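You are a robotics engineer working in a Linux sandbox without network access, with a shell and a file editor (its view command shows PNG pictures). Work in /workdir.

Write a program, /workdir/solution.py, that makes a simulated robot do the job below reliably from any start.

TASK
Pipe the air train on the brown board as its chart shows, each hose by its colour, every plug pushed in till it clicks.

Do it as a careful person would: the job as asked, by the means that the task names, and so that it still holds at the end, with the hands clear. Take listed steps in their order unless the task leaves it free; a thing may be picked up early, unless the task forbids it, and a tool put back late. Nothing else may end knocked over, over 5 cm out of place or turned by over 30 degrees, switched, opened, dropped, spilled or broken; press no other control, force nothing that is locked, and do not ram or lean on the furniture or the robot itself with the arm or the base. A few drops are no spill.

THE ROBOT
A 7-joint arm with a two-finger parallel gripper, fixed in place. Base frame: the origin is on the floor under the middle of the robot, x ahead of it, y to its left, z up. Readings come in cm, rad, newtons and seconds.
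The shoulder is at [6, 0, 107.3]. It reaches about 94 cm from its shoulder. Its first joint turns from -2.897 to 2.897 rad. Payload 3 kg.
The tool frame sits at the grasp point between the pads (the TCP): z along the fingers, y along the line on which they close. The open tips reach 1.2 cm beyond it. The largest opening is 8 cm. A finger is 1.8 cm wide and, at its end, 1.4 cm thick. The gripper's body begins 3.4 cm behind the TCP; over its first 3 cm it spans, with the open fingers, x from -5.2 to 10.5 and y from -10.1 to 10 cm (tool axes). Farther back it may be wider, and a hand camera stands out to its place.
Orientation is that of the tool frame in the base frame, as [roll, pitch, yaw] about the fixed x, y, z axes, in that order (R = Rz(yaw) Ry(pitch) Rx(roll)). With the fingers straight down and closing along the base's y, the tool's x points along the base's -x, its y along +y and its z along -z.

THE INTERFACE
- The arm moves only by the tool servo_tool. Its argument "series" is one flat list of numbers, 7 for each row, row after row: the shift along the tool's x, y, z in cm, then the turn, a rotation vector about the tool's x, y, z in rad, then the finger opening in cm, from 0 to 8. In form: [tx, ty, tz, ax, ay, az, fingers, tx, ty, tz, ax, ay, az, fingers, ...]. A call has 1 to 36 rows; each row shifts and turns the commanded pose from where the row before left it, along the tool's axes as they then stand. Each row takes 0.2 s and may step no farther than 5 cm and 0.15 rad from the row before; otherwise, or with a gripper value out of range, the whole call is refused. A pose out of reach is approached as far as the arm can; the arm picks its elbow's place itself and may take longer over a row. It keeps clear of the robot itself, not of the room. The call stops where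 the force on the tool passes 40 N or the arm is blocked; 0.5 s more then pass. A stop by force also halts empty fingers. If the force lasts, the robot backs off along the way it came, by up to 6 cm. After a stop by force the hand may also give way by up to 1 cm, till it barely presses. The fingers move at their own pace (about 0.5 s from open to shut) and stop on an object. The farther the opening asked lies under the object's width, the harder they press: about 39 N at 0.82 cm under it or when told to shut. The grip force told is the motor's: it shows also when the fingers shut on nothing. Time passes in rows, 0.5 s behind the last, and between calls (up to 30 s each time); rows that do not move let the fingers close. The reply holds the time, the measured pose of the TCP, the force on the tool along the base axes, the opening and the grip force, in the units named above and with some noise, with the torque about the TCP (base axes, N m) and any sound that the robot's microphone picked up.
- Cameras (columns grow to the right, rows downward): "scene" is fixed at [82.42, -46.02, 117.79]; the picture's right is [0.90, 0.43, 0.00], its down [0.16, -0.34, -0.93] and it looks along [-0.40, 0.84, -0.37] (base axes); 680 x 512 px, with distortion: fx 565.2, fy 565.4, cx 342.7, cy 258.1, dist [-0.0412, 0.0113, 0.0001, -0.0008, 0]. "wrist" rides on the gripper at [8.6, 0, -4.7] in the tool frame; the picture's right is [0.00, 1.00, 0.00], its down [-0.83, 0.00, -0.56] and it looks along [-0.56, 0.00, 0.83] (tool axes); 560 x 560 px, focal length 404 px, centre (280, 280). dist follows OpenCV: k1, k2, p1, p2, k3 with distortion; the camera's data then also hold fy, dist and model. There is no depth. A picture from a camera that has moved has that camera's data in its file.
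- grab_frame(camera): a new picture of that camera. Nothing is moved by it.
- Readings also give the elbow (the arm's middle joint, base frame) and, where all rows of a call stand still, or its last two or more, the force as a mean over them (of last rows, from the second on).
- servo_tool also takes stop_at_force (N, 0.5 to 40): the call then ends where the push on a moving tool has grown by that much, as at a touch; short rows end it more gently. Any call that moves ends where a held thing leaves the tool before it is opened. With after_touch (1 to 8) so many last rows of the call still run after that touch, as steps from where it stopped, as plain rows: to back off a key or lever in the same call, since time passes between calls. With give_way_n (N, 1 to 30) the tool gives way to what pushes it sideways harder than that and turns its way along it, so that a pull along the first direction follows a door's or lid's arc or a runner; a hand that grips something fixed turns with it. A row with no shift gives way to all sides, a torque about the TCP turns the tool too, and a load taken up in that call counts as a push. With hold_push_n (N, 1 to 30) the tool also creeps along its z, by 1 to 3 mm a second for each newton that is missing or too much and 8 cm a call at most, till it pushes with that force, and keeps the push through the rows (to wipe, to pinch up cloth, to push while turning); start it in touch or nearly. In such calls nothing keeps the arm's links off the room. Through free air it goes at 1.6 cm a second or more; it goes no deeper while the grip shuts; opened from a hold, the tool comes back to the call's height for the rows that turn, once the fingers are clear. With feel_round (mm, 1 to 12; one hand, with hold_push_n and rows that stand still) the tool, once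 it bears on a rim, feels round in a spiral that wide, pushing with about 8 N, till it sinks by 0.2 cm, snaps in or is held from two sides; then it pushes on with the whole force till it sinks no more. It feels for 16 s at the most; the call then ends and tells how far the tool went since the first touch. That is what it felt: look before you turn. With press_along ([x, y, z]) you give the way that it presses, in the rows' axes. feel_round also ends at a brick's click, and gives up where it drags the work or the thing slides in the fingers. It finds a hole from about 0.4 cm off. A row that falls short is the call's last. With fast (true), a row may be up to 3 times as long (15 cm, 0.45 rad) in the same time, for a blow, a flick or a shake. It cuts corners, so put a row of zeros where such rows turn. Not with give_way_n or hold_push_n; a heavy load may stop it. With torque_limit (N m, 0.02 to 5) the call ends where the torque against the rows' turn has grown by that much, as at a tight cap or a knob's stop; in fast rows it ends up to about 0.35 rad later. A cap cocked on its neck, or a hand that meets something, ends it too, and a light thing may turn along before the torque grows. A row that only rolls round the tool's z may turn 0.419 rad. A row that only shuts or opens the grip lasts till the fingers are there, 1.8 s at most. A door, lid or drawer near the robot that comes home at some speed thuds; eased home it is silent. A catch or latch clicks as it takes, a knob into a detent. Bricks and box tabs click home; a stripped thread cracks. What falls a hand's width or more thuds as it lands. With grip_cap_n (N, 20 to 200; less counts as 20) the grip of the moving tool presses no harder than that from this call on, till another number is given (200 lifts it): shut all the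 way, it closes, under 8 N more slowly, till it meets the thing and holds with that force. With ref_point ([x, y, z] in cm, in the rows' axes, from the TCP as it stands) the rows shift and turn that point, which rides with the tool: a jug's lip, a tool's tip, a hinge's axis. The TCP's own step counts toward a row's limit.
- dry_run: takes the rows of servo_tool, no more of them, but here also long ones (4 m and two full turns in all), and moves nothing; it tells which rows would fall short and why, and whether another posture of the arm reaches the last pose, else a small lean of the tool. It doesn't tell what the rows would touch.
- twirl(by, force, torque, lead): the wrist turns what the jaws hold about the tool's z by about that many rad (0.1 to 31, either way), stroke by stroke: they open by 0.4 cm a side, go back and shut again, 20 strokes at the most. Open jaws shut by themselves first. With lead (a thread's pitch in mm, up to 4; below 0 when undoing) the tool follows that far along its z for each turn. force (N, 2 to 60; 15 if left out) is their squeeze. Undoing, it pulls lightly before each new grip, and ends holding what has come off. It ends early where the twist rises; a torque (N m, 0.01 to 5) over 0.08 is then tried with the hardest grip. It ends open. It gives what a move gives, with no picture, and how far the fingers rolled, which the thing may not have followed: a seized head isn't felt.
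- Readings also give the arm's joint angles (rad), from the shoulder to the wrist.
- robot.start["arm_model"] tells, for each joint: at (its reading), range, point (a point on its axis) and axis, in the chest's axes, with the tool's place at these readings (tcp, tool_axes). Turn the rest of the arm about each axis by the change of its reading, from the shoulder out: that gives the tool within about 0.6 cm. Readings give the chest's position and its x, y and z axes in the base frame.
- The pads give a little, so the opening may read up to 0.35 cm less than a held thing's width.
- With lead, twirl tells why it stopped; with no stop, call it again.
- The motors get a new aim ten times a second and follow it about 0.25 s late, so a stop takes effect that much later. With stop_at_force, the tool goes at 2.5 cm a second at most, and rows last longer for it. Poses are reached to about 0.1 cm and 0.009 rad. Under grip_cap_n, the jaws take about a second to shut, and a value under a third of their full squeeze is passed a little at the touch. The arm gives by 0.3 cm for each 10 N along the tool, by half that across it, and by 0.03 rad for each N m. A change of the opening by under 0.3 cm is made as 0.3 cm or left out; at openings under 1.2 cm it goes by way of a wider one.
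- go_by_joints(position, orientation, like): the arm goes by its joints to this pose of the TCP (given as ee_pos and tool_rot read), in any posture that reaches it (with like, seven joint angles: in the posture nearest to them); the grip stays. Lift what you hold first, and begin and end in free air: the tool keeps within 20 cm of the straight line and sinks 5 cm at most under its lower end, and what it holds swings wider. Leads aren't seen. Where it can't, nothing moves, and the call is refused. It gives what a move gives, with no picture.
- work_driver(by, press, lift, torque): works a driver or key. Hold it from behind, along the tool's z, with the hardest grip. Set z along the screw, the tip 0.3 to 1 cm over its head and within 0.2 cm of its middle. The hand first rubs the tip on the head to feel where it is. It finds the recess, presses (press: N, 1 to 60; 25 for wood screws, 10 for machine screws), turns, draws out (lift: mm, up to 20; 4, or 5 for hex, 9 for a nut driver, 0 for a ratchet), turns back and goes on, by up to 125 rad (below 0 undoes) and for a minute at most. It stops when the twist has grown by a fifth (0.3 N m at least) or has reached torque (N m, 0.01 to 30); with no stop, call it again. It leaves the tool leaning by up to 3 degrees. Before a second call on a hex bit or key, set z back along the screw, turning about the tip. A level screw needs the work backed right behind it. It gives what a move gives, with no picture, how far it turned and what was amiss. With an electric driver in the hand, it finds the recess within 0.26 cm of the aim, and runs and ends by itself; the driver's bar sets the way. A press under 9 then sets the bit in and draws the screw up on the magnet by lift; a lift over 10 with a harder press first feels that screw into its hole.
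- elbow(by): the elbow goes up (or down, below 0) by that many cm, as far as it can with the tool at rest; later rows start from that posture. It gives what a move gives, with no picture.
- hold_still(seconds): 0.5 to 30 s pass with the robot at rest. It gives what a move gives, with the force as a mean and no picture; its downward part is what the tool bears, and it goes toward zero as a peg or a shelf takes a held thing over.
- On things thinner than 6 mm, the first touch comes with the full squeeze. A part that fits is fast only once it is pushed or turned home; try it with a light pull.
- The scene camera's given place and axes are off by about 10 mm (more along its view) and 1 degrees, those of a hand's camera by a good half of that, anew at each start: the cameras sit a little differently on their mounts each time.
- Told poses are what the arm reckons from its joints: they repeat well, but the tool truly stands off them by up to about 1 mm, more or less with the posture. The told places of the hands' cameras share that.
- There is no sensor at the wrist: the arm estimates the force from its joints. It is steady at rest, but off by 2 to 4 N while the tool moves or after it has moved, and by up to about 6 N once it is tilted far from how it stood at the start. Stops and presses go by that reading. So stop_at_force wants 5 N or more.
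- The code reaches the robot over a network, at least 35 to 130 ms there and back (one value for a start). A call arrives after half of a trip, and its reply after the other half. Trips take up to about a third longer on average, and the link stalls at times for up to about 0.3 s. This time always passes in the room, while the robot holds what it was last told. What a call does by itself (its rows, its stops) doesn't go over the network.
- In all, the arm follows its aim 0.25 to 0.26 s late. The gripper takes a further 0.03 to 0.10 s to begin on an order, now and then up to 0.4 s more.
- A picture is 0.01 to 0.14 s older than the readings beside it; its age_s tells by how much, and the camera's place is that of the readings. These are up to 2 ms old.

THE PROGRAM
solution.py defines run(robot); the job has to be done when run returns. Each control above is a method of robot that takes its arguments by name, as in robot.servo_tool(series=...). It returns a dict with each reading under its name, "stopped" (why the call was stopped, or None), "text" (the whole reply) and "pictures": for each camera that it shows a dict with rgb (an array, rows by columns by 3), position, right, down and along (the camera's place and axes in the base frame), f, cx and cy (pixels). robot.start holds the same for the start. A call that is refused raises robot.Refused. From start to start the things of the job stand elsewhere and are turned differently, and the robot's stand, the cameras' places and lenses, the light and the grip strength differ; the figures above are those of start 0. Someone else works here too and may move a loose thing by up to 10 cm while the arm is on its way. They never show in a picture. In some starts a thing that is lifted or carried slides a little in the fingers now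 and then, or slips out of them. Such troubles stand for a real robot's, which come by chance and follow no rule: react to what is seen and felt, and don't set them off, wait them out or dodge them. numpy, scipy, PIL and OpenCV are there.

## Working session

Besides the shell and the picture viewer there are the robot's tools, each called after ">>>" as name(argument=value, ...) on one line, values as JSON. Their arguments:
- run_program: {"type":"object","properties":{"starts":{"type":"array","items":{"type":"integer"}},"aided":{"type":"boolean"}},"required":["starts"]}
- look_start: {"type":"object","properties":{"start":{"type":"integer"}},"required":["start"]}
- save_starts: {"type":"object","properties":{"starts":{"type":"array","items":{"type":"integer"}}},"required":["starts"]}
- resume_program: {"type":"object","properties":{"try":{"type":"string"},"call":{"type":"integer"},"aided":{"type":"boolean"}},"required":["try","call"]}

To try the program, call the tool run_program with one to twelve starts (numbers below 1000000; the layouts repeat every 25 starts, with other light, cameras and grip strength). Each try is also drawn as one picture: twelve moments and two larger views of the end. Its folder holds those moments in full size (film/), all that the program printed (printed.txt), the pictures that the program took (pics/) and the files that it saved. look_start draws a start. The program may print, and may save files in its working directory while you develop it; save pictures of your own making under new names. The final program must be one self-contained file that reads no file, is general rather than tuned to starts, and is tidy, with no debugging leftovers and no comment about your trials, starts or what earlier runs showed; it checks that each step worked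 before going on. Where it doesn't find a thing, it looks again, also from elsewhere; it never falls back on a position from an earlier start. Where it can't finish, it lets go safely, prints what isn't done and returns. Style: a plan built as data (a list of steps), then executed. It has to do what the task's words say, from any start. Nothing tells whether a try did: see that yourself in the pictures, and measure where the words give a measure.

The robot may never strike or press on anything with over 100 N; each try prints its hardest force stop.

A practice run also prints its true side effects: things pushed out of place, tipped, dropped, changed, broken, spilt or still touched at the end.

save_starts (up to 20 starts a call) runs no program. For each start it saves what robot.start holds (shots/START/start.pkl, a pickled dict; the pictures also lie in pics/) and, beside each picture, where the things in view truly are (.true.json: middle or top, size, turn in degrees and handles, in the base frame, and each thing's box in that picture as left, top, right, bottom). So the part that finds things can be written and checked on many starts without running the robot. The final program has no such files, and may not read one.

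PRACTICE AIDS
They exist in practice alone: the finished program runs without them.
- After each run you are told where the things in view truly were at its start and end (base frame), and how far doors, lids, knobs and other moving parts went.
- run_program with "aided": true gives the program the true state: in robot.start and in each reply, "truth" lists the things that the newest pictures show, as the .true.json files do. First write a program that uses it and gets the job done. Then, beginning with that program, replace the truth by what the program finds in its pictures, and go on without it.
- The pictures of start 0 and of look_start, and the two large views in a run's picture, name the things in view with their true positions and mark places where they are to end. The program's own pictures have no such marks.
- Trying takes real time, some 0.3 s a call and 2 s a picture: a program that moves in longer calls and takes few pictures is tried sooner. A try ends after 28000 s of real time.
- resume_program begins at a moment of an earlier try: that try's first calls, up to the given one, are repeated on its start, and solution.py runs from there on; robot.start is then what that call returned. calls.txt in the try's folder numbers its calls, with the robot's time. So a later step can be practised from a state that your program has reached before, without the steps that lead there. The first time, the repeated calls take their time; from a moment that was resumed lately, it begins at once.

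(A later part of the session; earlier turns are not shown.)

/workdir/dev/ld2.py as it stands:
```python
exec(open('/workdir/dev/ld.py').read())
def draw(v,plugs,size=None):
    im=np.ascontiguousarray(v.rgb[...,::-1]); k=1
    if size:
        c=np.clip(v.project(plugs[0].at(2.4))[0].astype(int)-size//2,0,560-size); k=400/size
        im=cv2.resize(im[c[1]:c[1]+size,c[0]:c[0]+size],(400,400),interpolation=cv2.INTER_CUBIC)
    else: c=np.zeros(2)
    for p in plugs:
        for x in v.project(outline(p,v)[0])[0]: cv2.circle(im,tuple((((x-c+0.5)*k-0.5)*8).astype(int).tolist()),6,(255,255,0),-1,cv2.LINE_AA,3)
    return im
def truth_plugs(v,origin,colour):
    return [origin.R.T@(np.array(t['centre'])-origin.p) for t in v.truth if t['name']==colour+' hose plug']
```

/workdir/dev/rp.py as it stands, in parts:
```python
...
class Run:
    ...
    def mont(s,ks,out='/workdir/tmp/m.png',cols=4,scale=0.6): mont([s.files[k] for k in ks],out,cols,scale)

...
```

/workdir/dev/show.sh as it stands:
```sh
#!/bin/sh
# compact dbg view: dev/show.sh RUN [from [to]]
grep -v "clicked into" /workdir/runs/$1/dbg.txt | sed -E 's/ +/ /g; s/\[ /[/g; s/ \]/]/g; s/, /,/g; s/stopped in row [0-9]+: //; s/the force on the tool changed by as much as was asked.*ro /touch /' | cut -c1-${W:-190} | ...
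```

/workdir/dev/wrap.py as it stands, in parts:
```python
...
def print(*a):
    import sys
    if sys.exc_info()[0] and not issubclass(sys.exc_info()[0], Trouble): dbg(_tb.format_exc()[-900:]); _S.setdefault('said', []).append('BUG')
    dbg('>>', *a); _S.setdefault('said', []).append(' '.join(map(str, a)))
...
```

>>> run_program(starts=[26,30,31,32,34,10,11,12,38], aided=true)

```text
start 26: the program ran to its end; ended at 723 s after 523 calls; force stops 0; side effects: none; picture: runs/027_start26/film.png
truly, at the start (base frame, cm): blue air hose middle [69.4, 10.8, 74.4]; blue hose plug middle [61.3, 1.9, 74.7], turned -63.0 degrees; blue hose plug middle [59.4, 6.4, 74.7], turned -59.0 degrees; red air hose middle [20.3, 52.0, 74.4]; red hose plug middle [29.2, 44.2, 74.7], turned 31.0 degrees; red hose plug middle [24.9, 41.9, 74.7], turned 30.0 degrees; yellow air hose middle [45.7, 27.4, 74.4]; yellow hose plug middle [34.9, 30.9, 74.7], turned -118.0 degrees; yellow hose plug middle [37.3, 35.1, 74.7], turned -129.0 degrees; green air hose middle [71.6, 14.2, 74.9]; green hose plug middle [69.9, 2.1, 74.8], turned 69.0 degrees; green hose plug middle [64.1, 5.9, 74.8], turned 61.0 degrees; black air hose middle [21.0, 64.0, 76.9]; black hose plug middle [7.5, 59.9, 74.7], turned -56.0 degrees
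truly, at the end (base frame, cm): blue air hose middle [39.2, 47.2, 96.2]; blue hose plug middle [43.9, 41.8, 86.2], turned 93.0 degrees; blue hose plug middle [35.2, 50.5, 84.6], turned 90.0 degrees; red air hose middle [47.2, 41.3, 94.3]; red hose plug middle [38.0, 47.8, 84.6], turned -12.0 degrees; red hose plug middle [53.5, 32.3, 86.2], turned -9.0 degrees; yellow air hose middle [52.8, 35.4, 95.8]; yellow hose plug middle [56.1, 29.6, 86.1], turned 93.0 degrees; yellow hose plug middle [47.4, 38.3, 84.2], turned 101.0 degrees; green air hose middle [55.6, 31.0, 94.3]; green hose plug middle [60.9, 24.8, 84.1], turned 95.0 degrees; green hose plug middle [50.1, 35.6, 84.2], turned 75.0 degrees; black air hose middle [33.3, 52.5, 93.0]; black hose plug middle [41.3, 44.4, 86.1], turned 47.0 degrees
all nine plugs are in

start 30: the program ran to its end; ended at 684 s after 513 calls; force stops 0; side effects: none; picture: runs/027_start30/film.png
truly, at the start (base frame, cm): blue air hose middle [78.7, 26.3, 74.4]; blue hose plug middle [75.9, 14.7, 74.7], turned -32.0 degrees; blue hose plug middle [71.9, 17.5, 74.7], turned -33.0 degrees; red air hose middle [31.1, 41.6, 74.4]; red hose plug middle [40.3, 34.1, 74.7], turned 33.0 degrees; red hose plug middle [36.1, 31.6, 74.7], turned 32.0 degrees; yellow air hose middle [53.4, 14.4, 74.4]; yellow hose plug middle [46.1, 23.7, 74.7], turned -163.0 degrees; yellow hose plug middle [50.7, 25.1, 74.7], turned -162.0 degrees; green air hose middle [84.4, 13.2, 74.4]; green hose plug middle [81.2, 1.8, 74.7], turned -34.0 degrees; green hose plug middle [77.3, 4.7, 74.7], turned -35.0 degrees; black air hose middle [29.4, 65.0, 76.9]; black hose plug middle [15.2, 63.6, 74.7], turned -67.0 degrees
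truly, at the end (base frame, cm): blue air hose middle [46.7, 47.7, 96.1]; blue hose plug middle [51.0, 41.8, 86.2], turned 94.0 degrees; blue hose plug middle [42.3, 50.5, 84.6], turned 87.0 degrees; red air hose middle [54.4, 41.5, 94.7]; red hose plug middle [60.6, 32.3, 86.2], turned 97.0 degrees; red hose plug middle [45.1, 47.8, 84.6], turned 79.0 degrees; yellow air hose middle [58.3, 35.0, 95.9]; yellow hose plug middle [63.2, 29.6, 86.1], turned 95.0 degrees; yellow hose plug middle [54.5, 38.3, 84.2], turned 96.0 degrees; green air hose middle [62.6, 31.5, 94.1]; green hose plug middle [67.9, 24.9, 84.1], turned 96.0 degrees; green hose plug middle [57.1, 35.6, 84.2], turned 69.0 degrees; black air hose middle [41.0, 52.8, 92.8]; black hose plug middle [48.3, 44.4, 86.1], turned 48.0 degrees
all nine plugs are in

start 31: the program ran to its end; ended at 824 s after 606 calls; force stops 0; side effects: none; picture: runs/027_start31/film.png
truly, at the start (base frame, cm): blue air hose middle [75.1, 15.5, 74.4]; blue hose plug middle [72.6, 4.6, 74.8], turned -95.0 degrees; blue hose plug middle [68.2, 6.4, 74.8], turned -101.0 degrees; red air hose middle [31.5, 33.8, 74.4]; red hose plug middle [40.8, 26.4, 74.7], turned 34.0 degrees; red hose plug middle [36.6, 23.9, 74.7], turned 32.0 degrees; yellow air hose middle [62.5, 7.6, 74.4]; yellow hose plug middle [53.1, 13.1, 74.7], turned -122.0 degrees; yellow hose plug middle [56.0, 17.1, 74.7], turned 116.0 degrees; green air hose middle [79.1, 7.6, 74.4]; green hose plug middle [80.1, -4.2, 74.7], turned -14.0 degrees; green hose plug middle [75.4, -2.8, 74.7], turned -13.0 degrees; black air hose middle [30.1, 56.8, 76.9]; black hose plug middle [18.0, 52.1, 74.7], turned -56.0 degrees
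truly, at the end (base frame, cm): blue air hose middle [45.6, 38.7, 95.6]; blue hose plug middle [42.3, 43.4, 84.6], turned -10.0 degrees; blue hose plug middle [51.0, 34.7, 86.2], turned -5.0 degrees; red air hose middle [55.1, 35.2, 94.0]; red hose plug middle [60.5, 25.2, 86.1], turned 96.0 degrees; red hose plug middle [45.0, 40.7, 84.6], turned 61.0 degrees; yellow air hose middle [60.8, 28.5, 95.4]; yellow hose plug middle [63.2, 22.5, 86.1], turned 94.0 degrees; yellow hose plug middle [54.4, 31.2, 84.1], turned 104.0 degrees; green air hose middle [62.6, 23.9, 94.8]; green hose plug middle [67.9, 17.8, 84.1], turned 94.0 degrees; green hose plug middle [57.1, 28.5, 84.1], turned 88.0 degrees; black air hose middle [39.7, 44.5, 92.8]; black hose plug middle [48.3, 37.4, 86.1], turned 45.0 degrees
pipe the blue hose: the blue plug is no longer where it was | pipe the blue hose: the blue plug is no longer where it was | pipe the blue hose: the blue plug is no longer where it was | all nine plugs are in

start 32: the program ran to its end; ended at 1893 s after 1342 calls; force stops 0; side effects: none; picture: runs/027_start32/film.png
truly, at the start (base frame, cm): blue air hose middle [80.5, 16.8, 74.6]; blue hose plug middle [71.3, 9.3, 74.8], turned 28.0 degrees; blue hose plug middle [70.0, 13.6, 74.8], turned 29.0 degrees; red air hose middle [28.3, 45.0, 74.4]; red hose plug middle [35.8, 35.5, 74.7], turned 3.0 degrees; red hose plug middle [31.0, 34.9, 74.7], turned 8.0 degrees; yellow air hose middle [45.5, 18.4, 74.4]; yellow hose plug middle [35.9, 25.4, 74.7], turned -145.0 degrees; yellow hose plug middle [40.0, 28.1, 74.7], turned -145.0 degrees; green air hose middle [77.5, 12.0, 74.7]; green hose plug middle [77.3, 0.2, 74.8], turned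 -11.0 degrees; green hose plug middle [72.4, 2.0, 74.8], turned -17.0 degrees; black air hose middle [24.3, 60.5, 77.0]; black hose plug middle [10.2, 56.8, 74.7], turned -59.0 degrees
truly, at the end (base frame, cm): blue air hose middle [42.6, 43.5, 95.3]; blue hose plug middle [47.5, 38.2, 86.2], turned -84.0 degrees; blue hose plug middle [38.8, 46.9, 84.6], turned -92.0 degrees; red air hose middle [50.0, 37.2, 93.2]; red hose plug middle [56.9, 28.8, 86.1], turned -98.0 degrees; red hose plug middle [41.5, 44.2, 84.7], turned -137.0 degrees; yellow air hose middle [54.6, 31.4, 95.9]; yellow hose plug middle [59.7, 26.0, 86.1], turned 95.0 degrees; yellow hose plug middle [50.9, 34.8, 84.1], turned 97.0 degrees; green air hose middle [59.0, 27.5, 94.7]; green hose plug middle [64.4, 21.3, 84.1], turned 86.0 degrees; green hose plug middle [53.6, 32.1, 84.1], turned 82.0 degrees; black air hose middle [37.0, 48.7, 93.1]; black hose plug middle [44.8, 40.9, 86.1], turned 48.0 degrees
pipe the blue hose: its second plug stays out of the hand's reach | pipe the blue hose: its second plug stays out of the hand's reach | all nine plugs are in

start 34: the program ran to its end; ended at 679 s after 501 calls; force stops 0; side effects: none; picture: runs/027_start34/film.png
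truly, at the start (base frame, cm): blue air hose middle [70.8, 9.1, 74.4]; blue hose plug middle [61.9, 1.2, 74.7], turned -66.0 degrees; blue hose plug middle [60.2, 5.7, 74.7], turned -68.0 degrees; red air hose middle [26.1, 36.3, 74.4]; red hose plug middle [36.7, 31.0, 74.7], turned 45.0 degrees; red hose plug middle [33.1, 27.7, 74.7], turned 44.0 degrees; yellow air hose middle [47.5, 15.4, 74.4]; yellow hose plug middle [38.1, 22.7, 74.7], turned -146.0 degrees; yellow hose plug middle [42.2, 25.2, 74.7], turned -147.0 degrees; green air hose middle [81.5, 6.7, 74.4]; green hose plug middle [72.8, -1.4, 74.7], turned -66.0 degrees; green hose plug middle [71.0, 3.1, 74.7], turned -66.0 degrees; black air hose middle [25.2, 60.7, 76.9]; black hose plug middle [11.8, 57.0, 74.7], turned -57.0 degrees
truly, at the end (base frame, cm): blue air hose middle [43.0, 44.0, 96.2]; blue hose plug middle [47.5, 38.2, 86.2], turned 96.0 degrees; blue hose plug middle [38.8, 47.0, 84.6], turned 90.0 degrees; red air hose middle [50.8, 38.2, 94.5]; red hose plug middle [57.0, 28.7, 86.2], turned 99.0 degrees; red hose plug middle [41.5, 44.2, 84.6], turned 78.0 degrees; yellow air hose middle [54.9, 31.6, 95.9]; yellow hose plug middle [59.7, 26.1, 86.1], turned 95.0 degrees; yellow hose plug middle [51.0, 34.8, 84.2], turned 97.0 degrees; green air hose middle [59.2, 28.4, 94.3]; green hose plug middle [64.4, 21.3, 84.1], turned 98.0 degrees; green hose plug middle [53.6, 32.1, 84.1], turned 77.0 degrees; black air hose middle [37.2, 49.1, 92.9]; black hose plug middle [44.8, 40.9, 86.1], turned 48.0 degrees
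all nine plugs are in

start 10: the program ran to its end; ended at 1014 s after 725 calls; force stops 0; side effects: none; picture: runs/027_start10/film.png
truly, at the start (base frame, cm): blue air hose middle [69.2, 18.7, 74.4]; blue hose plug middle [61.9, 9.4, 74.7], turned -57.0 degrees; blue hose plug middle [59.4, 13.6, 74.8], turned -158.0 degrees; red air hose middle [21.3, 40.1, 74.4]; red hose plug middle [31.3, 33.8, 74.7], turned 40.0 degrees; red hose plug middle [27.4, 30.8, 74.7], turned 39.0 degrees; yellow air hose middle [51.2, 14.7, 74.4]; yellow hose plug middle [40.7, 17.6, 74.7], turned -108.0 degrees; yellow hose plug middle [42.5, 22.2, 74.7], turned -149.0 degrees; green air hose middle [66.5, 7.6, 74.4]; green hose plug middle [61.5, -3.2, 74.7], turned -44.0 degrees; green hose plug middle [58.1, 0.3, 74.7], turned -45.0 degrees; black air hose middle [18.7, 60.8, 76.9]; black hose plug middle [4.9, 57.9, 74.7], turned -66.0 degrees; air train chart middle [55.4, 58.9, 87.3], turned -46.0 degrees
truly, at the end (base frame, cm): blue air hose middle [35.8, 43.8, 96.2]; blue hose plug middle [40.4, 38.2, 86.2], turned 96.0 degrees; blue hose plug middle [31.7, 47.0, 84.6], turned 79.0 degrees; red air hose middle [43.8, 37.5, 94.2]; red hose plug middle [34.4, 44.2, 84.6], turned 20.0 degrees; red hose plug middle [49.9, 28.8, 86.2], turned 0.0 degrees; yellow air hose middle [50.1, 32.7, 95.0]; yellow hose plug middle [52.6, 26.1, 86.1], turned 140.0 degrees; yellow hose plug middle [43.9, 34.8, 84.2], turned 136.0 degrees; green air hose middle [52.2, 27.6, 94.3]; green hose plug middle [57.3, 21.3, 84.1], turned 96.0 degrees; green hose plug middle [46.5, 32.1, 84.2], turned 75.0 degrees; black air hose middle [30.2, 49.2, 92.8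]; black hose plug middle [37.7, 40.9, 86.1], turned 48.0 degrees
pipe the red hose: the arm finds no clear way to its next pose | all nine plugs are in

start 11: the program ran to its end; ended at 850 s after 587 calls; force stops 0; side effects: none; picture: runs/027_start11/film.png
truly, at the start (base frame, cm): blue air hose middle [67.1, 16.5, 74.4]; blue hose plug middle [59.6, 7.3, 74.7], turned -57.0 degrees; blue hose plug middle [57.2, 11.5, 74.7], turned -59.0 degrees; red air hose middle [20.2, 43.7, 74.4]; red hose plug middle [29.8, 36.8, 74.7], turned 36.0 degrees; red hose plug middle [25.7, 34.1, 74.7], turned 35.0 degrees; yellow air hose middle [44.2, 21.6, 74.4]; yellow hose plug middle [33.3, 25.5, 74.7], turned -125.0 degrees; yellow hose plug middle [36.2, 29.5, 74.7], turned -131.0 degrees; green air hose middle [81.5, 16.2, 74.4]; green hose plug middle [74.2, 6.9, 74.7], turned -56.0 degrees; green hose plug middle [71.7, 11.0, 74.7], turned -57.0 degrees; black air hose middle [18.0, 62.4, 77.0]; black hose plug middle [4.1, 61.9, 74.7], turned -52.0 degrees; air train chart middle [59.6, 53.0, 87.3], turned -61.0 degrees
truly, at the end (base frame, cm): blue air hose middle [36.8, 44.6, 96.0]; blue hose plug middle [40.4, 38.2, 86.2], turned 92.0 degrees; blue hose plug middle [31.7, 46.9, 84.6], turned 83.0 degrees; red air hose middle [43.7, 38.4, 94.2]; red hose plug middle [34.4, 44.2, 84.6], turned -34.0 degrees; red hose plug middle [49.9, 28.8, 86.2], turned -52.0 degrees; yellow air hose middle [48.6, 31.7, 95.9]; yellow hose plug middle [52.6, 26.1, 86.1], turned 94.0 degrees; yellow hose plug middle [43.9, 34.8, 84.1], turned 98.0 degrees; green air hose middle [52.9, 27.6, 93.7]; green hose plug middle [46.6, 32.0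, 84.2], turned -51.0 degrees; green hose plug middle [57.3, 21.3, 84.1], turned 44.0 degrees; black air hose middle [30.9, 49.2, 92.8]; black hose plug middle [37.7, 40.9, 86.1], turned 47.0 degrees
all nine plugs are in

start 12: the program ran to its end; ended at 708 s after 507 calls; force stops 0; side effects: none; picture: runs/027_start12/film.png
truly, at the start (base frame, cm): blue air hose middle [79.8, 28.2, 74.6]; blue hose plug middle [80.1, 17.0, 75.5], turned 110.0 degrees; blue hose plug middle [74.0, 19.2, 74.9], turned 51.0 degrees; red air hose middle [35.3, 47.5, 74.4]; red hose plug middle [44.7, 40.3, 74.7], turned 34.0 degrees; red hose plug middle [40.6, 37.7, 74.7], turned 33.0 degrees; yellow air hose middle [64.3, 21.2, 74.4]; yellow hose plug middle [54.1, 27.3, 74.7], turned -140.0 degrees; yellow hose plug middle [57.9, 30.3, 74.7], turned -140.0 degrees; green air hose middle [82.3, 15.8, 74.4]; green hose plug middle [83.2, 4.2, 74.7], turned -12.0 degrees; green hose plug middle [78.2, 5.2, 74.7], turned -24.0 degrees; black air hose middle [33.6, 67.8, 76.9]; black hose plug middle [21.1, 63.9, 74.7], turned -59.0 degrees
truly, at the end (base frame, cm): blue air hose middle [53.4, 48.1, 94.4]; blue hose plug middle [45.9, 54.0, 84.6], turned 173.0 degrees; blue hose plug middle [54.6, 45.2, 86.1], turned -139.0 degrees; red air hose middle [57.3, 45.4, 94.6]; red hose plug middle [48.6, 51.3, 84.6], turned -9.0 degrees; red hose plug middle [64.0, 35.8, 86.1], turned -6.0 degrees; yellow air hose middle [61.4, 40.0, 95.5]; yellow hose plug middle [66.7, 33.1, 86.1], turned 92.0 degrees; yellow hose plug middle [58.0, 41.9, 84.1], turned 95.0 degrees; green air hose middle [67.1, 35.1, 93.7]; green hose plug middle [60.7,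 39.2, 84.1], turned -45.0 degrees; green hose plug middle [71.5, 28.4, 84.1], turned 45.0 degrees; black air hose middle [45.1, 56.4, 92.6]; black hose plug middle [51.9, 48.0, 86.1], turned 28.0 degrees
all nine plugs are in

start 38: the program ran to its end; ended at 715 s after 516 calls; force stops 0; side effects: none; picture: runs/027_start38/film.png
truly, at the start (base frame, cm): blue air hose middle [76.6, -33.8, 74.5]; blue hose plug middle [64.5, -35.0, 74.8], turned -7.0 degrees; blue hose plug middle [66.6, -28.5, 74.7], turned -78.0 degrees; red air hose middle [54.6, 14.9, 74.4]; red hose plug middle [57.4, 3.4, 74.7], turned -4.0 degrees; red hose plug middle [52.6, 4.0, 74.7], turned -5.0 degrees; yellow air hose middle [50.3, -14.5, 74.4]; yellow hose plug middle [47.7, -2.9, 74.7], turned 174.0 degrees; yellow hose plug middle [52.6, -3.6, 74.7], turned 173.0 degrees; green air hose middle [65.2, -35.0, 74.4]; green hose plug middle [56.0, -42.3, 74.7], turned -75.0 degrees; green hose plug middle [54.4, -37.7, 74.7], turned -71.0 degrees; black air hose middle [66.0, 35.2, 76.9]; black hose plug middle [54.2, 43.3, 74.7], turned -109.0 degrees
truly, at the end (base frame, cm): blue air hose middle [66.4, 10.7, 96.2]; blue hose plug middle [65.6, 3.5, 86.1], turned 48.0 degrees; blue hose plug middle [65.6, 15.8, 84.6], turned 49.0 degrees; red air hose middle [66.8, 0.8, 94.9]; red hose plug middle [65.6, -10.0, 86.2], turned -37.0 degrees; red hose plug middle [65.6, 12.0, 84.6], turned -50.0 degrees; yellow air hose middle [65.8, -6.5, 95.9]; yellow hose plug middle [65.6, -13.8, 86.1], turned 48.0 degrees; yellow hose plug middle [65.6, -1.4, 84.2], turned 55.0 degrees; green air hose middle [66.2, -12.4, 94.8]; green hose plug middle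 [65.6, -20.4, 84.1], turned 50.0 degrees; green hose plug middle [65.6, -5.2, 84.1], turned 45.0 degrees; black air hose middle [65.9, 18.6, 92.9]; black hose plug middle [65.6, 7.3, 86.1], turned 3.0 degrees
all nine plugs are in
```

```bash
cd /workdir; cp -r dev/src dev/src_027; for s in 31 32; do echo == $s; W=190 dev/show.sh 027_start$s | grep -v refused | grep -v '^ ' | grep -v 'located \(red\|yellow\|black\)' | grep -v 'pick.*\(FOAM\|FLOW OUT\|TRAP IN\|DRYER IN\)' | grep -v "held change\|heard: pop\|into [FTM][LORE][A-Z]* [IO]" | sed 's/array//g; s/np.False_//'; done; echo; W=190 dev/show.sh 027_start10 | grep -v refused | head -22 
```

```text
== 31
[35 #31 v9] board [42.22 43.34 74.] shoulder [5.01 -56.25 33.29] mount [-0.37 -0.11 0.68]
[62 #55 v17] survey {'red': [(True,38),(True,38)],'yellow': [(True,38),(True,38)],'green': [(True,38),(True,38)],'blue': [(True,38),(True,38)],'black': [(True,38)]} set()
[204 #152 v34] MOVE arc 18 [47.59 -11.89 0.32] z [0. 0. -1.] by [10.58 -7.18 -0.] turn -12 top 5 1s
[359 #261 v52] located green [49,50,51] (([56.1,-9.2,0.8],[0.62,-0.78,0.02]),38,[5.7,-6.6]) (([60.3,-6.9,0.8],[0.62,-0.79,0.02]),38,[-6.3,-5.7]) err [0.1,0.1]
[359 #261 v52] pick [60.33 -6.88 0.81] way [0.01 -0.01 -1.] skew 0 slant 35 3.4 room 2.0 hose 1.68 METER IN 50 [-6.26 0. -5.7] 1s
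[418 #305 v59] located green [56,57,58] (([32.1,-4.0,3.7],[0.15,0.22,-0.97]),15,) err [0.1]
[418 #305 v59] pick [32.06 -4.05 3.74] way [-0.03 0.98 0.21] skew 16 slant 54 3.4 room 0.3 hose 0.26 TRAP OUT 0 1s
[474 #348 v66] located blue [63,64,65] (([45.4,-7.7,0.9],[0.59,-0.81,0.04]),38,[7.7,-9.8]) (([48.9,-6.0,0.9],[0.54,-0.84,0.02]),38,[-0.1,-4.0]) err [0.2,0.1]
[474 #348 v66] MOVE arc -2 [45.18 -7.46 0.93] z [0.02 -0.03 -1.] by [7.3 -5.78 0.] turn 12 top 5 2s
[492 #359 v67] ! servo_tool [] touch [-0.7,-0.3,2.1] w 1.41
[508 #371 v70] located blue [67,68,69] (([52.6,-13.5,0.8],[0.76,-0.65,0.04]),38,[7.7,-9.9]) (([55.5,-11.4,0.7],[0.7,-0.71,0.02]),38,[0.1,-4.0]) err [0.0,0.1]
[508 #371 v70] pick [52.57 -13.47 0.82] way [0.03 -0.02 -1.] skew 0 slant 40 2.4 room 1.6 hose 0.97 DRYER OUT -50 [7.68 0. -9.91] 1s
[556 #403 v74] into DRYER OUT depths [0.26 0.47 0.99 1.41] off [0.01 0.06]
[573 #416 v77] located blue [74,75,76] (([17.6,-5.7,2.4],[-0.04,0.03,-1.0]),15,) err [0.1]
[573 #416 v77] pick [17.55 -5.68 2.42] way [0. 1. 0.03] skew -16 slant 54 3.4 room 0.7 hose 0.41 FLOW IN -10 0s
[588 #427 v78] >> pipe the blue hose: the blue plug is no longer where it was
[603 #440 v81] located blue [78,79,80] (([16.8,-5.5,2.2],[-0.07,0.04,-1.0]),15,) err [0.3]
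[603 #440 v81] pick [16.84 -5.46 2.22] way [0. 1. 0.04] skew -16 slant 54 3.4 room 0.5 hose 0.36 FLOW IN -10 1s
[610 #445 v82] >> pipe the blue hose: the blue plug is no longer where it was
[626 #458 v85] located blue [82,83,84] (([17.8,-5.8,2.5],[-0.02,0.05,-1.0]),15,) err [0.2]
[626 #458 v85] pick [17.82 -5.78 2.49] way [0. 1. 0.05] skew -16 slant 54 3.4 room 0.7 hose 0.40 FLOW IN -10 0s
[633 #463 v86] >> pipe the blue hose: the blue plug is no longer where it was
[648 #476 v89] located blue [86,87,88] (([17.5,-6.1,2.4],[-0.04,0.01,-1.0]),15,) err [0.2]
[648 #476 v89] pick [17.49 -6.13 2.41] way [0. 1. 0.01] skew -16 slant 54 3.4 room 1.0 hose 0.33 FLOW IN -10 0s
[735 #541 v100] into DRYER IN depths [0.46 1.4] off [0.06 0.04]
[824 #606 v115] >> all nine plugs are in
== 32
[36 #30 v9] board [38.75 46.95 74.05] shoulder [10.09 -56.35 33.25] mount [0.63 0.57 -0.77]
[65 #54 v17] survey {'red': [(True,38),(True,38)],'yellow': [(True,38),(True,38)],'green': [(True,38),(True,25)],'blue': [(True,38),(True,38)],'black': [(True,38)]} set()
[90 #64 v20] MOVE arc 20 [-14.34 -8.15 0.32] z [0. 0. -1.] by [6.22 -19.42 -0.] turn 54 top 5 2s
[383 #265 v52] located green [49,50,51] (([55.5,-7.9,0.8],[0.5,-0.87,0.0]),38,[5.7,-6.2]) (([60.3,-5.7,0.9],[0.54,-0.84,0.0]),24,[-5.8,-6.5]) err [0.1,0.1]
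[383 #265 v52] pick [60.28 -5.7 0.86] way [0. -0. -1.] skew 0 slant 40 3.4 room 1.9 hose 1.06 METER IN 50 [-5.8 0. -6.5] 1s
[448 #311 v59] located green [56,57,58] (([29.9,-4.0,3.6],[0.26,-0.01,-0.97]),38,) err [0.1]
[448 #311 v59] pick [29.94 -4.02 3.57] way [0.1 0.99 0.01] skew 0 slant 45 3.4 room 0.6 hose 0.53 TRAP OUT 0 0s
[518 #365 v69] located blue [66,67,68] (([43.7,-2.1,0.7],[0.53,0.85,-0.03]),38,[-2.7,-4.0]) (([47.7,-5.3,0.9],[0.78,0.58,-0.24]),38,[6.4,-4.0]) err [0.1,0.0]
[518 #365 v69] pick [47.68 -5.29 0.88] way [-0.38 0.14 -0.91] skew 8 slant 35 2.4 room 0.9 hose 1.67 DRYER OUT -20 [6.37 0. -4.] 1s
[584 #406 v74] into DRYER OUT depths [0.02 0.02 0.4 1.01 1.2 1.66] off [-0.01 0.21]
[600 #418 v77] located blue [74,75,76] (([14.4,0.5,12.3],[0.1,-0.09,-0.99]),38,) err [0.1]
[600 #418 v77] RESEAT [14.37 0.47 12.27] ('DRYER OUT',([0.64,0.77,0.]),([1.21,1.63,0.17]),'FLOW IN','0',([1.21,1.63,10.77])) 3s
[689 #483 v91] located blue [88,89,90] (([-3.6,4.3,2.9],[-0.03,-0.49,-0.87]),38,) err [1.2] truth [[-0.1,0.0,10.6],[-3.7,4.7,4.0]]
[689 #483 v91] RESEAT [-3.6 4.27 2.9] ('FLOW IN',([0.,1.,0.]),([5.8,0. ,-7.5]),'DRYER OUT','-40',([17.21,-3.24,4.6])) 2s
[732 #508 v93] into DRYER OUT depths [0.1 0.34 0.96 1.41] off [-0.05 0.08]
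[748 #521 v96] located blue [93,94,95] (([14.9,-0.0,11.9],[0.03,-0.21,-0.98]),38,) err [0.1]
[748 #521 v96] RESEAT [14.92 -0.04 11.93] ('DRYER OUT',([0.64,0.77,0.]),([1.96,1.59,-0.17]),'FLOW IN','0',([1.96,1.59,10.43])) 3s
[853 #598 v113] located blue [110,111,112] (None,72,None) err [] truth [[0.0,0.1,10.6],[16.4,-0.5,19.3]]
[853 #598 v113] RESEAT [1.96 1.59 10.43] ('FLOW IN',([0.,1.,0.]),([5.8,0. ,-7.5]),'DRYER OUT','-40',([17.21,-3.24,4.6])) 2s
[894 #623 v115] into DRYER OUT depths [0.2 0.68 1.03 1.4] off [-0.04 -0.01]
[896 #624 v115] >> pipe the blue hose: its second plug stays out of the hand's reach
[914 #638 v118] located blue [115,116,117] (([14.4,-0.2,12.4],[0.06,-0.26,-0.96]),38,) err [0.1]
[914 #638 v118] RESEAT [14.42 -0.24 12.43] ('DRYER OUT',([0.77,0.64,0.]),([1.48,1.4 ,0.33]),'FLOW IN','0',([1.48,1.4 ,10.93])) 3s
[1039 #720 v132] located blue [129,130,131] (None,51,None) err [] truth [[-0.1,0.0,10.6],[-3.8,4.9,3.8]]
[1039 #720 v132] RESEAT [1.48 1.4 10.93] ('FLOW IN',([0.,1.,0.]),([5.8,0. ,-7.5]),'DRYER OUT','-40',([17.21,-3.24,4.6])) 2s
[1082 #745 v134] into DRYER OUT depths [0.34 0.99 1.39] off [-0.06 -0.05]
[1099 #758 v137] located blue [134,135,136] (([14.5,0.4,12.8],[0.03,-0.24,-0.97]),38,) err [0.1]
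[1099 #758 v137] RESEAT [14.46 0.36 12.84] ('DRYER OUT',([0.34,0.94,0.]),([1.81,1.04,0.74]),'FLOW IN','-30',([2.08,0.16,11.34])) 3s
[1206 #836 v154] located blue [151,152,153] (None,56,None) err [] truth [[0.0,0.1,10.6],[16.3,-0.4,18.8]]
[1206 #836 v154] RESEAT [2.08 0.16 11.34] ('FLOW IN',([0.,1.,0.]),([2.08,0.16,0.74]),'FLOW IN','0',([2.08,0.16,11.34])) 2s
[1310 #914 v171] located blue [168,169,170] (None,37,None) err [] truth [[0.0,0.1,10.6],[16.8,-0.8,18.9]]
[1310 #914 v171] RESEAT [2.08 0.16 11.34] ('FLOW IN',([0.,1.,0.]),([2.08,0.16,0.74]),'FLOW IN','0',([2.08,0.16,11.34])) 2s
[1348 #937 v173] >> pipe the blue hose: its second plug stays out of the hand's reach
[1363 #950 v176] located blue [173,174,175] (([-0.1,1.8,9.9],[-0.04,0.56,-0.83]),18,) err [1.9] truth [[-0.1,0.0,10.6],[16.8,-0.8,18.6]]
[1363 #950 v176] RESEAT [-0.13 1.81 9.88] ('FLOW IN',([0.,1.,0.]),([2.08,0.16,0.74]),'FLOW IN','0',([2.08,0.16,11.34])) 2s
[1466 #1026 v193] located blue [190,191,192] (None,53,None) err [] truth [[0.1,0.0,10.6],[17.0,-0.9,18.3]]
[1466 #1026 v193] RESEAT [2.08 0.16 11.34] ('FLOW IN',([0.,1.,0.]),([2.08,0.16,0.74]),'FLOW IN','0',([2.08,0.16,11.34])) 2s
[1569 #1103 v210] located blue [207,208,209] (None,53,None) err [] truth [[0.0,-0.1,10.6],[16.9,-1.0,18.0]]
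[1569 #1103 v210] RESEAT [2.08 0.16 11.34] ('FLOW IN',([0.,1.,0.]),([2.08,0.16,0.74]),'FLOW IN','0',([2.08,0.16,11.34])) 2s
[1673 #1181 v227] located blue [224,225,226] (None,49,None) err [] truth [[0.0,0.1,10.6],[17.0,-1.2,17.8]]
[1673 #1181 v227] RESEAT [2.08 0.16 11.34] ('FLOW IN',([0.,1.,0.]),([2.08,0.16,0.74]),'DRYER OUT','-40',([14.22,-1.03,12.84])) 1s
[1712 #1205 v229] into DRYER OUT depths [0.38 0.95 1.41] off [-0.06 -0.05]
[1730 #1218 v232] located blue [229,230,231] (([18.2,-4.1,8.5],[-0.19,-0.35,-0.92]),38,) err [0.1]
[1730 #1218 v232] pick [18.23 -4.11 8.51] way [0.03 0.93 -0.36] skew 0 slant 40 3.4 room 0.3 hose 0.63 FLOW IN 0 1s
[1819 #1283 v243] into DRYER IN depths [0.45 1.41] off [-0.04 0.02]
[1893 #1338 v258] >> all nine plugs are in

[33 #33 v9] board [31.69 47.04 74.03] shoulder [15.06 -51.44 33.26] mount [0.45 -0.29 -0.29]
[67 #62 v17] survey {'red': [(True,38),(True,38)],'yellow': [(True,38),(True,38)],'green': [(True,38),(True,38)],'blue': [(True,38),(True,38)],'black': [(True,38)]} set()
[90 #72 v20] located red [17,18,19] (([9.0,-9.5,0.8],[1.0,0.05,-0.03]),38,[-6.2,-5.5]) (([8.4,-14.4,0.9],[1.0,0.06,-0.06]),38,[6.1,-6.8]) err [0.1,0.2]
[90 #72 v20] pick [8.35 -14.4 0.85] way [-0.06 -0. -1.] skew 0 slant 45 3.4 room 1.2 hose 1.16 FOAM IN -40 [6.08 0. -6.8] 2s
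[140 #105 v24] into FOAM IN depths [0.21 0.74 0.94 0.96 1.42] off [-0.04 0.05]
[166 #122 v27] located red [24,25,26] (([31.3,-2.6,5.2],[-0.12,0.12,-0.98]),38,np.False_) err [0.1]
[166 #122 v27] RESEAT [31.29 -2.61 5.17] ('FOAM IN',array([0.,1.,0.]),array([5.49,-2.61,-6.93]),'FOAM IN','-40',array([28.89,-5.23,5.17])) 2s
[189 #134 v27] ! servo_tool ['heard: pop'] [2.1,-3.6,0.3] w 1.4
[208 #144 v27] >> pipe the red hose: the arm finds no clear way to its next pose
[247 #174 v33] located red [30,31,32] (([17.4,-14.7,0.9],[1.0,0.01,-0.02]),38,[8.5,-11.1]) (([21.0,-9.0,0.9],[0.99,-0.17,-0.02]),38,[-6.8,-5.6]) err [0.1,0.2]
[247 #174 v33] MOVE arc -2 [17.12 -14.72 0.88] z [-0.02 -0. -1.] by [3.22 -0.25 -0.] turn 6 top 5 2s
[283 #198 v37] located red [34,35,36] (([20.6,-14.7,0.8],[0.99,0.16,-0.04]),38,[8.5,-10.6]) (([22.8,-8.9,0.9],[1.0,0.02,-0.08]),38,[-6.2,-5.1]) err [0.1,0.2]
[283 #198 v37] pick [20.6 -14.65 0.84] way [-0.04 -0.01 -1.] skew 0 slant 45 3.4 room 1.6 hose 0.91 FOAM IN -40 [8.5 0. -10.57] 2s
[339 #233 v41] into FOAM IN depths [0.51 0.87 0.9 1.44] off [0.04 0.06]
[356 #246 v44] located red [41,42,43] (([31.0,-5.7,2.4],[-0.24,-0.04,-0.97]),38,np.False_) err [0.1]
[356 #246 v44] pick [30.98 -5.66 2.38] way [0.19 0.98 -0.09] skew 0 slant 45 3.4 room 0.6 hose 0.66 FLOW OUT -10 0s
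[397 #277 v48] into FLOW OUT depths [0.32 1.38] off [-0.05 0.02]
[411 #289 v51] located yellow [48,49,50] (([25.2,-10.0,0.9],[-0.87,-0.49,-0.05]),38,[7.8,-10.3]) (([27.1,-14.3,0.8],[-0.85,-0.53,-0.03]),38,[0.6,-4.0]) err [0.2,0.2]
[411 #289 v51] MOVE arc 18 [44.4 -7.61 0.32] z [0. 0. -1.] by [-3.25 -19.42 -0.] turn -54 top 5 2s
[452 #316 v55] located yellow [52,53,54] (([25.0,-18.9,0.7],[-0.95,0.29,-0.04]),38,[-4.9,-4.2]) (([31.8,-10.4,1.0],[-0.76,0.63,-0.17]),38,[8.5,-11.6]) err [0.1,0.1]
[452 #316 v55] pick [24.95 -18.89 0.74] way [0.04 -0.01 -1.] skew 0 slant 45 3.4 room 1.5 hose 1.14 FOAM OUT 50 [-4.93 0. -4.2] 1s
[505 #349 v59] into FOAM OUT depths [0.21 0.46 0.83 0.89 1.43] off [-0.08 0.03]
```

```bash
cd /workdir && cat > tmp/v5.py <<'E'
exec(open('/workdir/dev/rp.py').read())
A=Run('027_start32')
A.mont((66,74,75,76,88,94,110,230),cols=4,scale=0.7)
E
python tmp/v5.py; grep -n "refused\|other posture" runs/027_start10/dbg.txt | head; sed -n 134,146p runs/027_start10/calls.txt
```

```text
10:[ 193 #135 v27]    refused [-0.91  0.63  1.23  2.41 -1.95  0.14  1.19] [-0.6   0.19  0.91  2.46 -1.5  -0.19  1.  ]
11:[ 195 #136 v27]    refused [-0.97  0.41  1.31  2.46 -1.63  0.02  1.02] [-0.19 -0.03  0.55  2.59 -1.07 -0.24  0.73]
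12:[ 197 #137 v27]    refused [-1.21  0.22  1.57  2.45 -1.74 -0.01  1.28] [-0.74  0.02  1.06  2.51 -1.37 -0.24  0.98]
13:[ 198 #138 v27]    refused [-1.13  0.24  1.48  2.45 -1.69 -0.05  1.2 ] [ 0.23 -0.24  0.2   2.87 -0.52 -0.24  0.26]
14:[ 198 #138 v27]    refused [-1.13  0.24  1.48  2.45 -1.69 -0.05  1.2 ] [-0.21 -0.15  0.57  2.7  -0.96 -0.24  0.66]
15:[ 202 #140 v27]    refused [-1.19  0.43  1.28  2.62 -1.79 -0.25  0.99] [-0.13 -0.36  0.37  2.87 -1.29 -0.24  0.89]
16:[ 206 #143 v27]    refused [-1.64  0.27  1.87  2.75 -1.61  0.01  1.15] [-0.87 -0.39  1.15  2.77 -1.27 -0.24  1.15]
22:[ 316 #217 v39]    refused [ 1.95 -0.33 -1.36  2.71  2.05  0.07 -2.53] [ 2.39  0.05 -1.74  2.63  2.47  0.09 -2.55]
57:[ 819 #569 v94]    refused [ 2.01 -0.35 -1.57  2.77 -1.82 -0.07  0.93] [ 1.6  -0.54 -1.29  2.9  -1.93 -0.12 -0.07]
58:[ 820 #570 v94]    refused [ 1.83 -0.43 -1.45  2.8  -2.01 -0.13  0.79] [ 1.57 -0.53 -1.21  2.9  -1.99 -0.1  -0.52]
134 191.6 s servo_tool
135 193.1 s go_by_joints
136 195.1 s servo_tool
137 197.2 s servo_tool
138 198.0 s servo_tool
139 199.9 s servo_tool
140 201.7 s go_by_joints
141 204.2 s servo_tool
142 205.3 s go_by_joints
143 206.3 s go_by_joints
144 208.5 s servo_tool
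145 210.1 s go_by_joints
146 212.5 s go_by_joints
```

View /workdir/tmp/m.png

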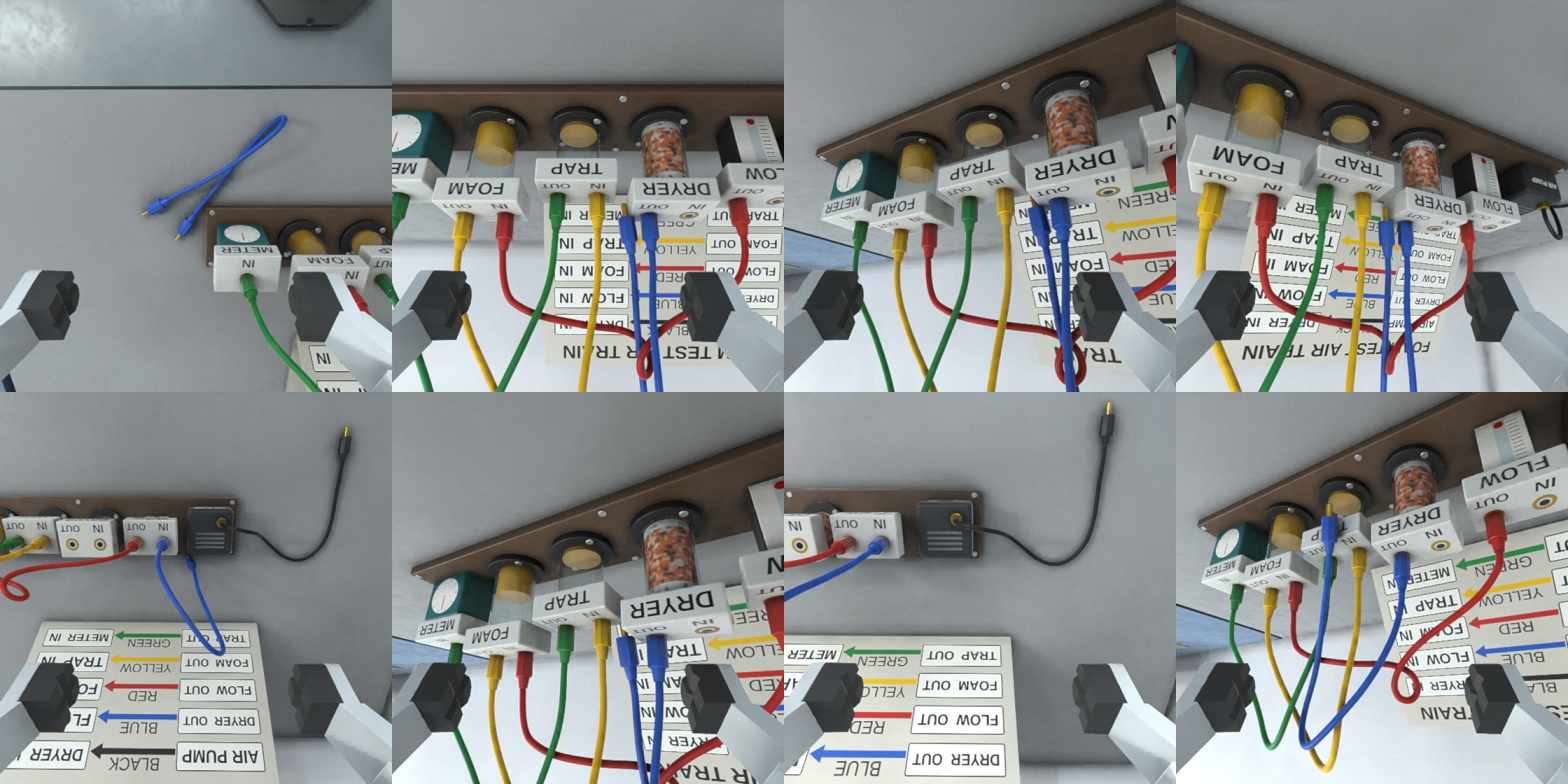

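```bash
cd /workdir && cat > tmp/j1.py <<'E'
import pickle,glob,numpy as np
np.set_printoptions(precision=2,suppress=True,linewidth=200)
A=[];R=[]
for f in sorted(glob.glob('/workdir/runs/02[4-9]_*/log.pkl')):
    L=pickle.load(open(f,'rb'))
    for q0,kw,q in L['joints']:
        if q0 is None: continue
        (R if q is None else A).append(np.r_[q0,kw['like'],q if q is not None else np.zeros(7)])
A=np.array(A);R=np.array(R); print(len(A),len(R),L['start']['arm_model']['range'])
for lo,hi in [(-1,-.2),(-.2,-.1),(-.1,0),(0,.1),(.1,.3),(.3,.6),(.6,5)]:
    f=lambda X:((np.minimum(X[:,5],X[:,12])>lo)&(np.minimum(X[:,5],X[:,12])<=hi))
    a=A[f(A)]; print(lo,hi,len(a),f(R).sum(),'other',(np.abs(a[:,7:14]-a[:,14:]).max(1)>0.3).sum())
print(R[np.minimum(R[:,5],R[:,12])>0.1][:25,:14])
E
python tmp/j1.py
```

```text
5770 60 [[-2.86234, 2.86234], [-1.72788, 1.72788], [-2.86234, 2.86234], [0.10472, 3.03687], [-2.86234, 2.86234], [-0.57596, 3.12414], [-3.64774, 2.07694]]
-1 -0.2 95 30 other 3
-0.2 -0.1 70 8 other 2
-0.1 0 96 6 other 0
0 0.1 232 8 other 1
0.1 0.3 623 4 other 5
0.3 0.6 1131 0 other 3
0.6 5 3523 4 other 5
[[-1.4   1.32  2.24  2.81 -0.86  1.57  0.08 -1.03  0.74  1.46  2.83 -1.58  0.9  -0.37]
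 [-1.21  1.02  1.88  2.76 -1.02  1.42 -0.18 -1.03  0.74  1.46  2.83 -1.58  0.9  -0.37]
 [-1.13  0.95  1.75  2.76 -1.12  1.33 -0.24 -1.03  0.74  1.46  2.83 -1.58  0.9  -0.37]
 [-1.05  0.83  1.61  2.76 -1.22  1.14 -0.33 -1.03  0.74  1.46  2.83 -1.58  0.9  -0.37]
 [-1.36 -0.07  1.94  2.91 -0.91  0.17 -0.71 -1.01  0.65  1.45  2.83 -1.54  0.81 -0.37]
 [-1.36 -0.07  1.94  2.92 -0.9   0.16 -0.72 -1.01  0.65  1.45  2.83 -1.54  0.81 -0.37]
 [-1.36 -0.07  1.94  2.91 -0.9   0.17 -0.71 -1.01  0.65  1.45  2.83 -1.54  0.81 -0.37]
 [-0.4  -0.69  1.5   2.76  0.02  0.61  1.74 -0.42 -0.69  1.55  2.93  0.47  0.13  1.07]]
```

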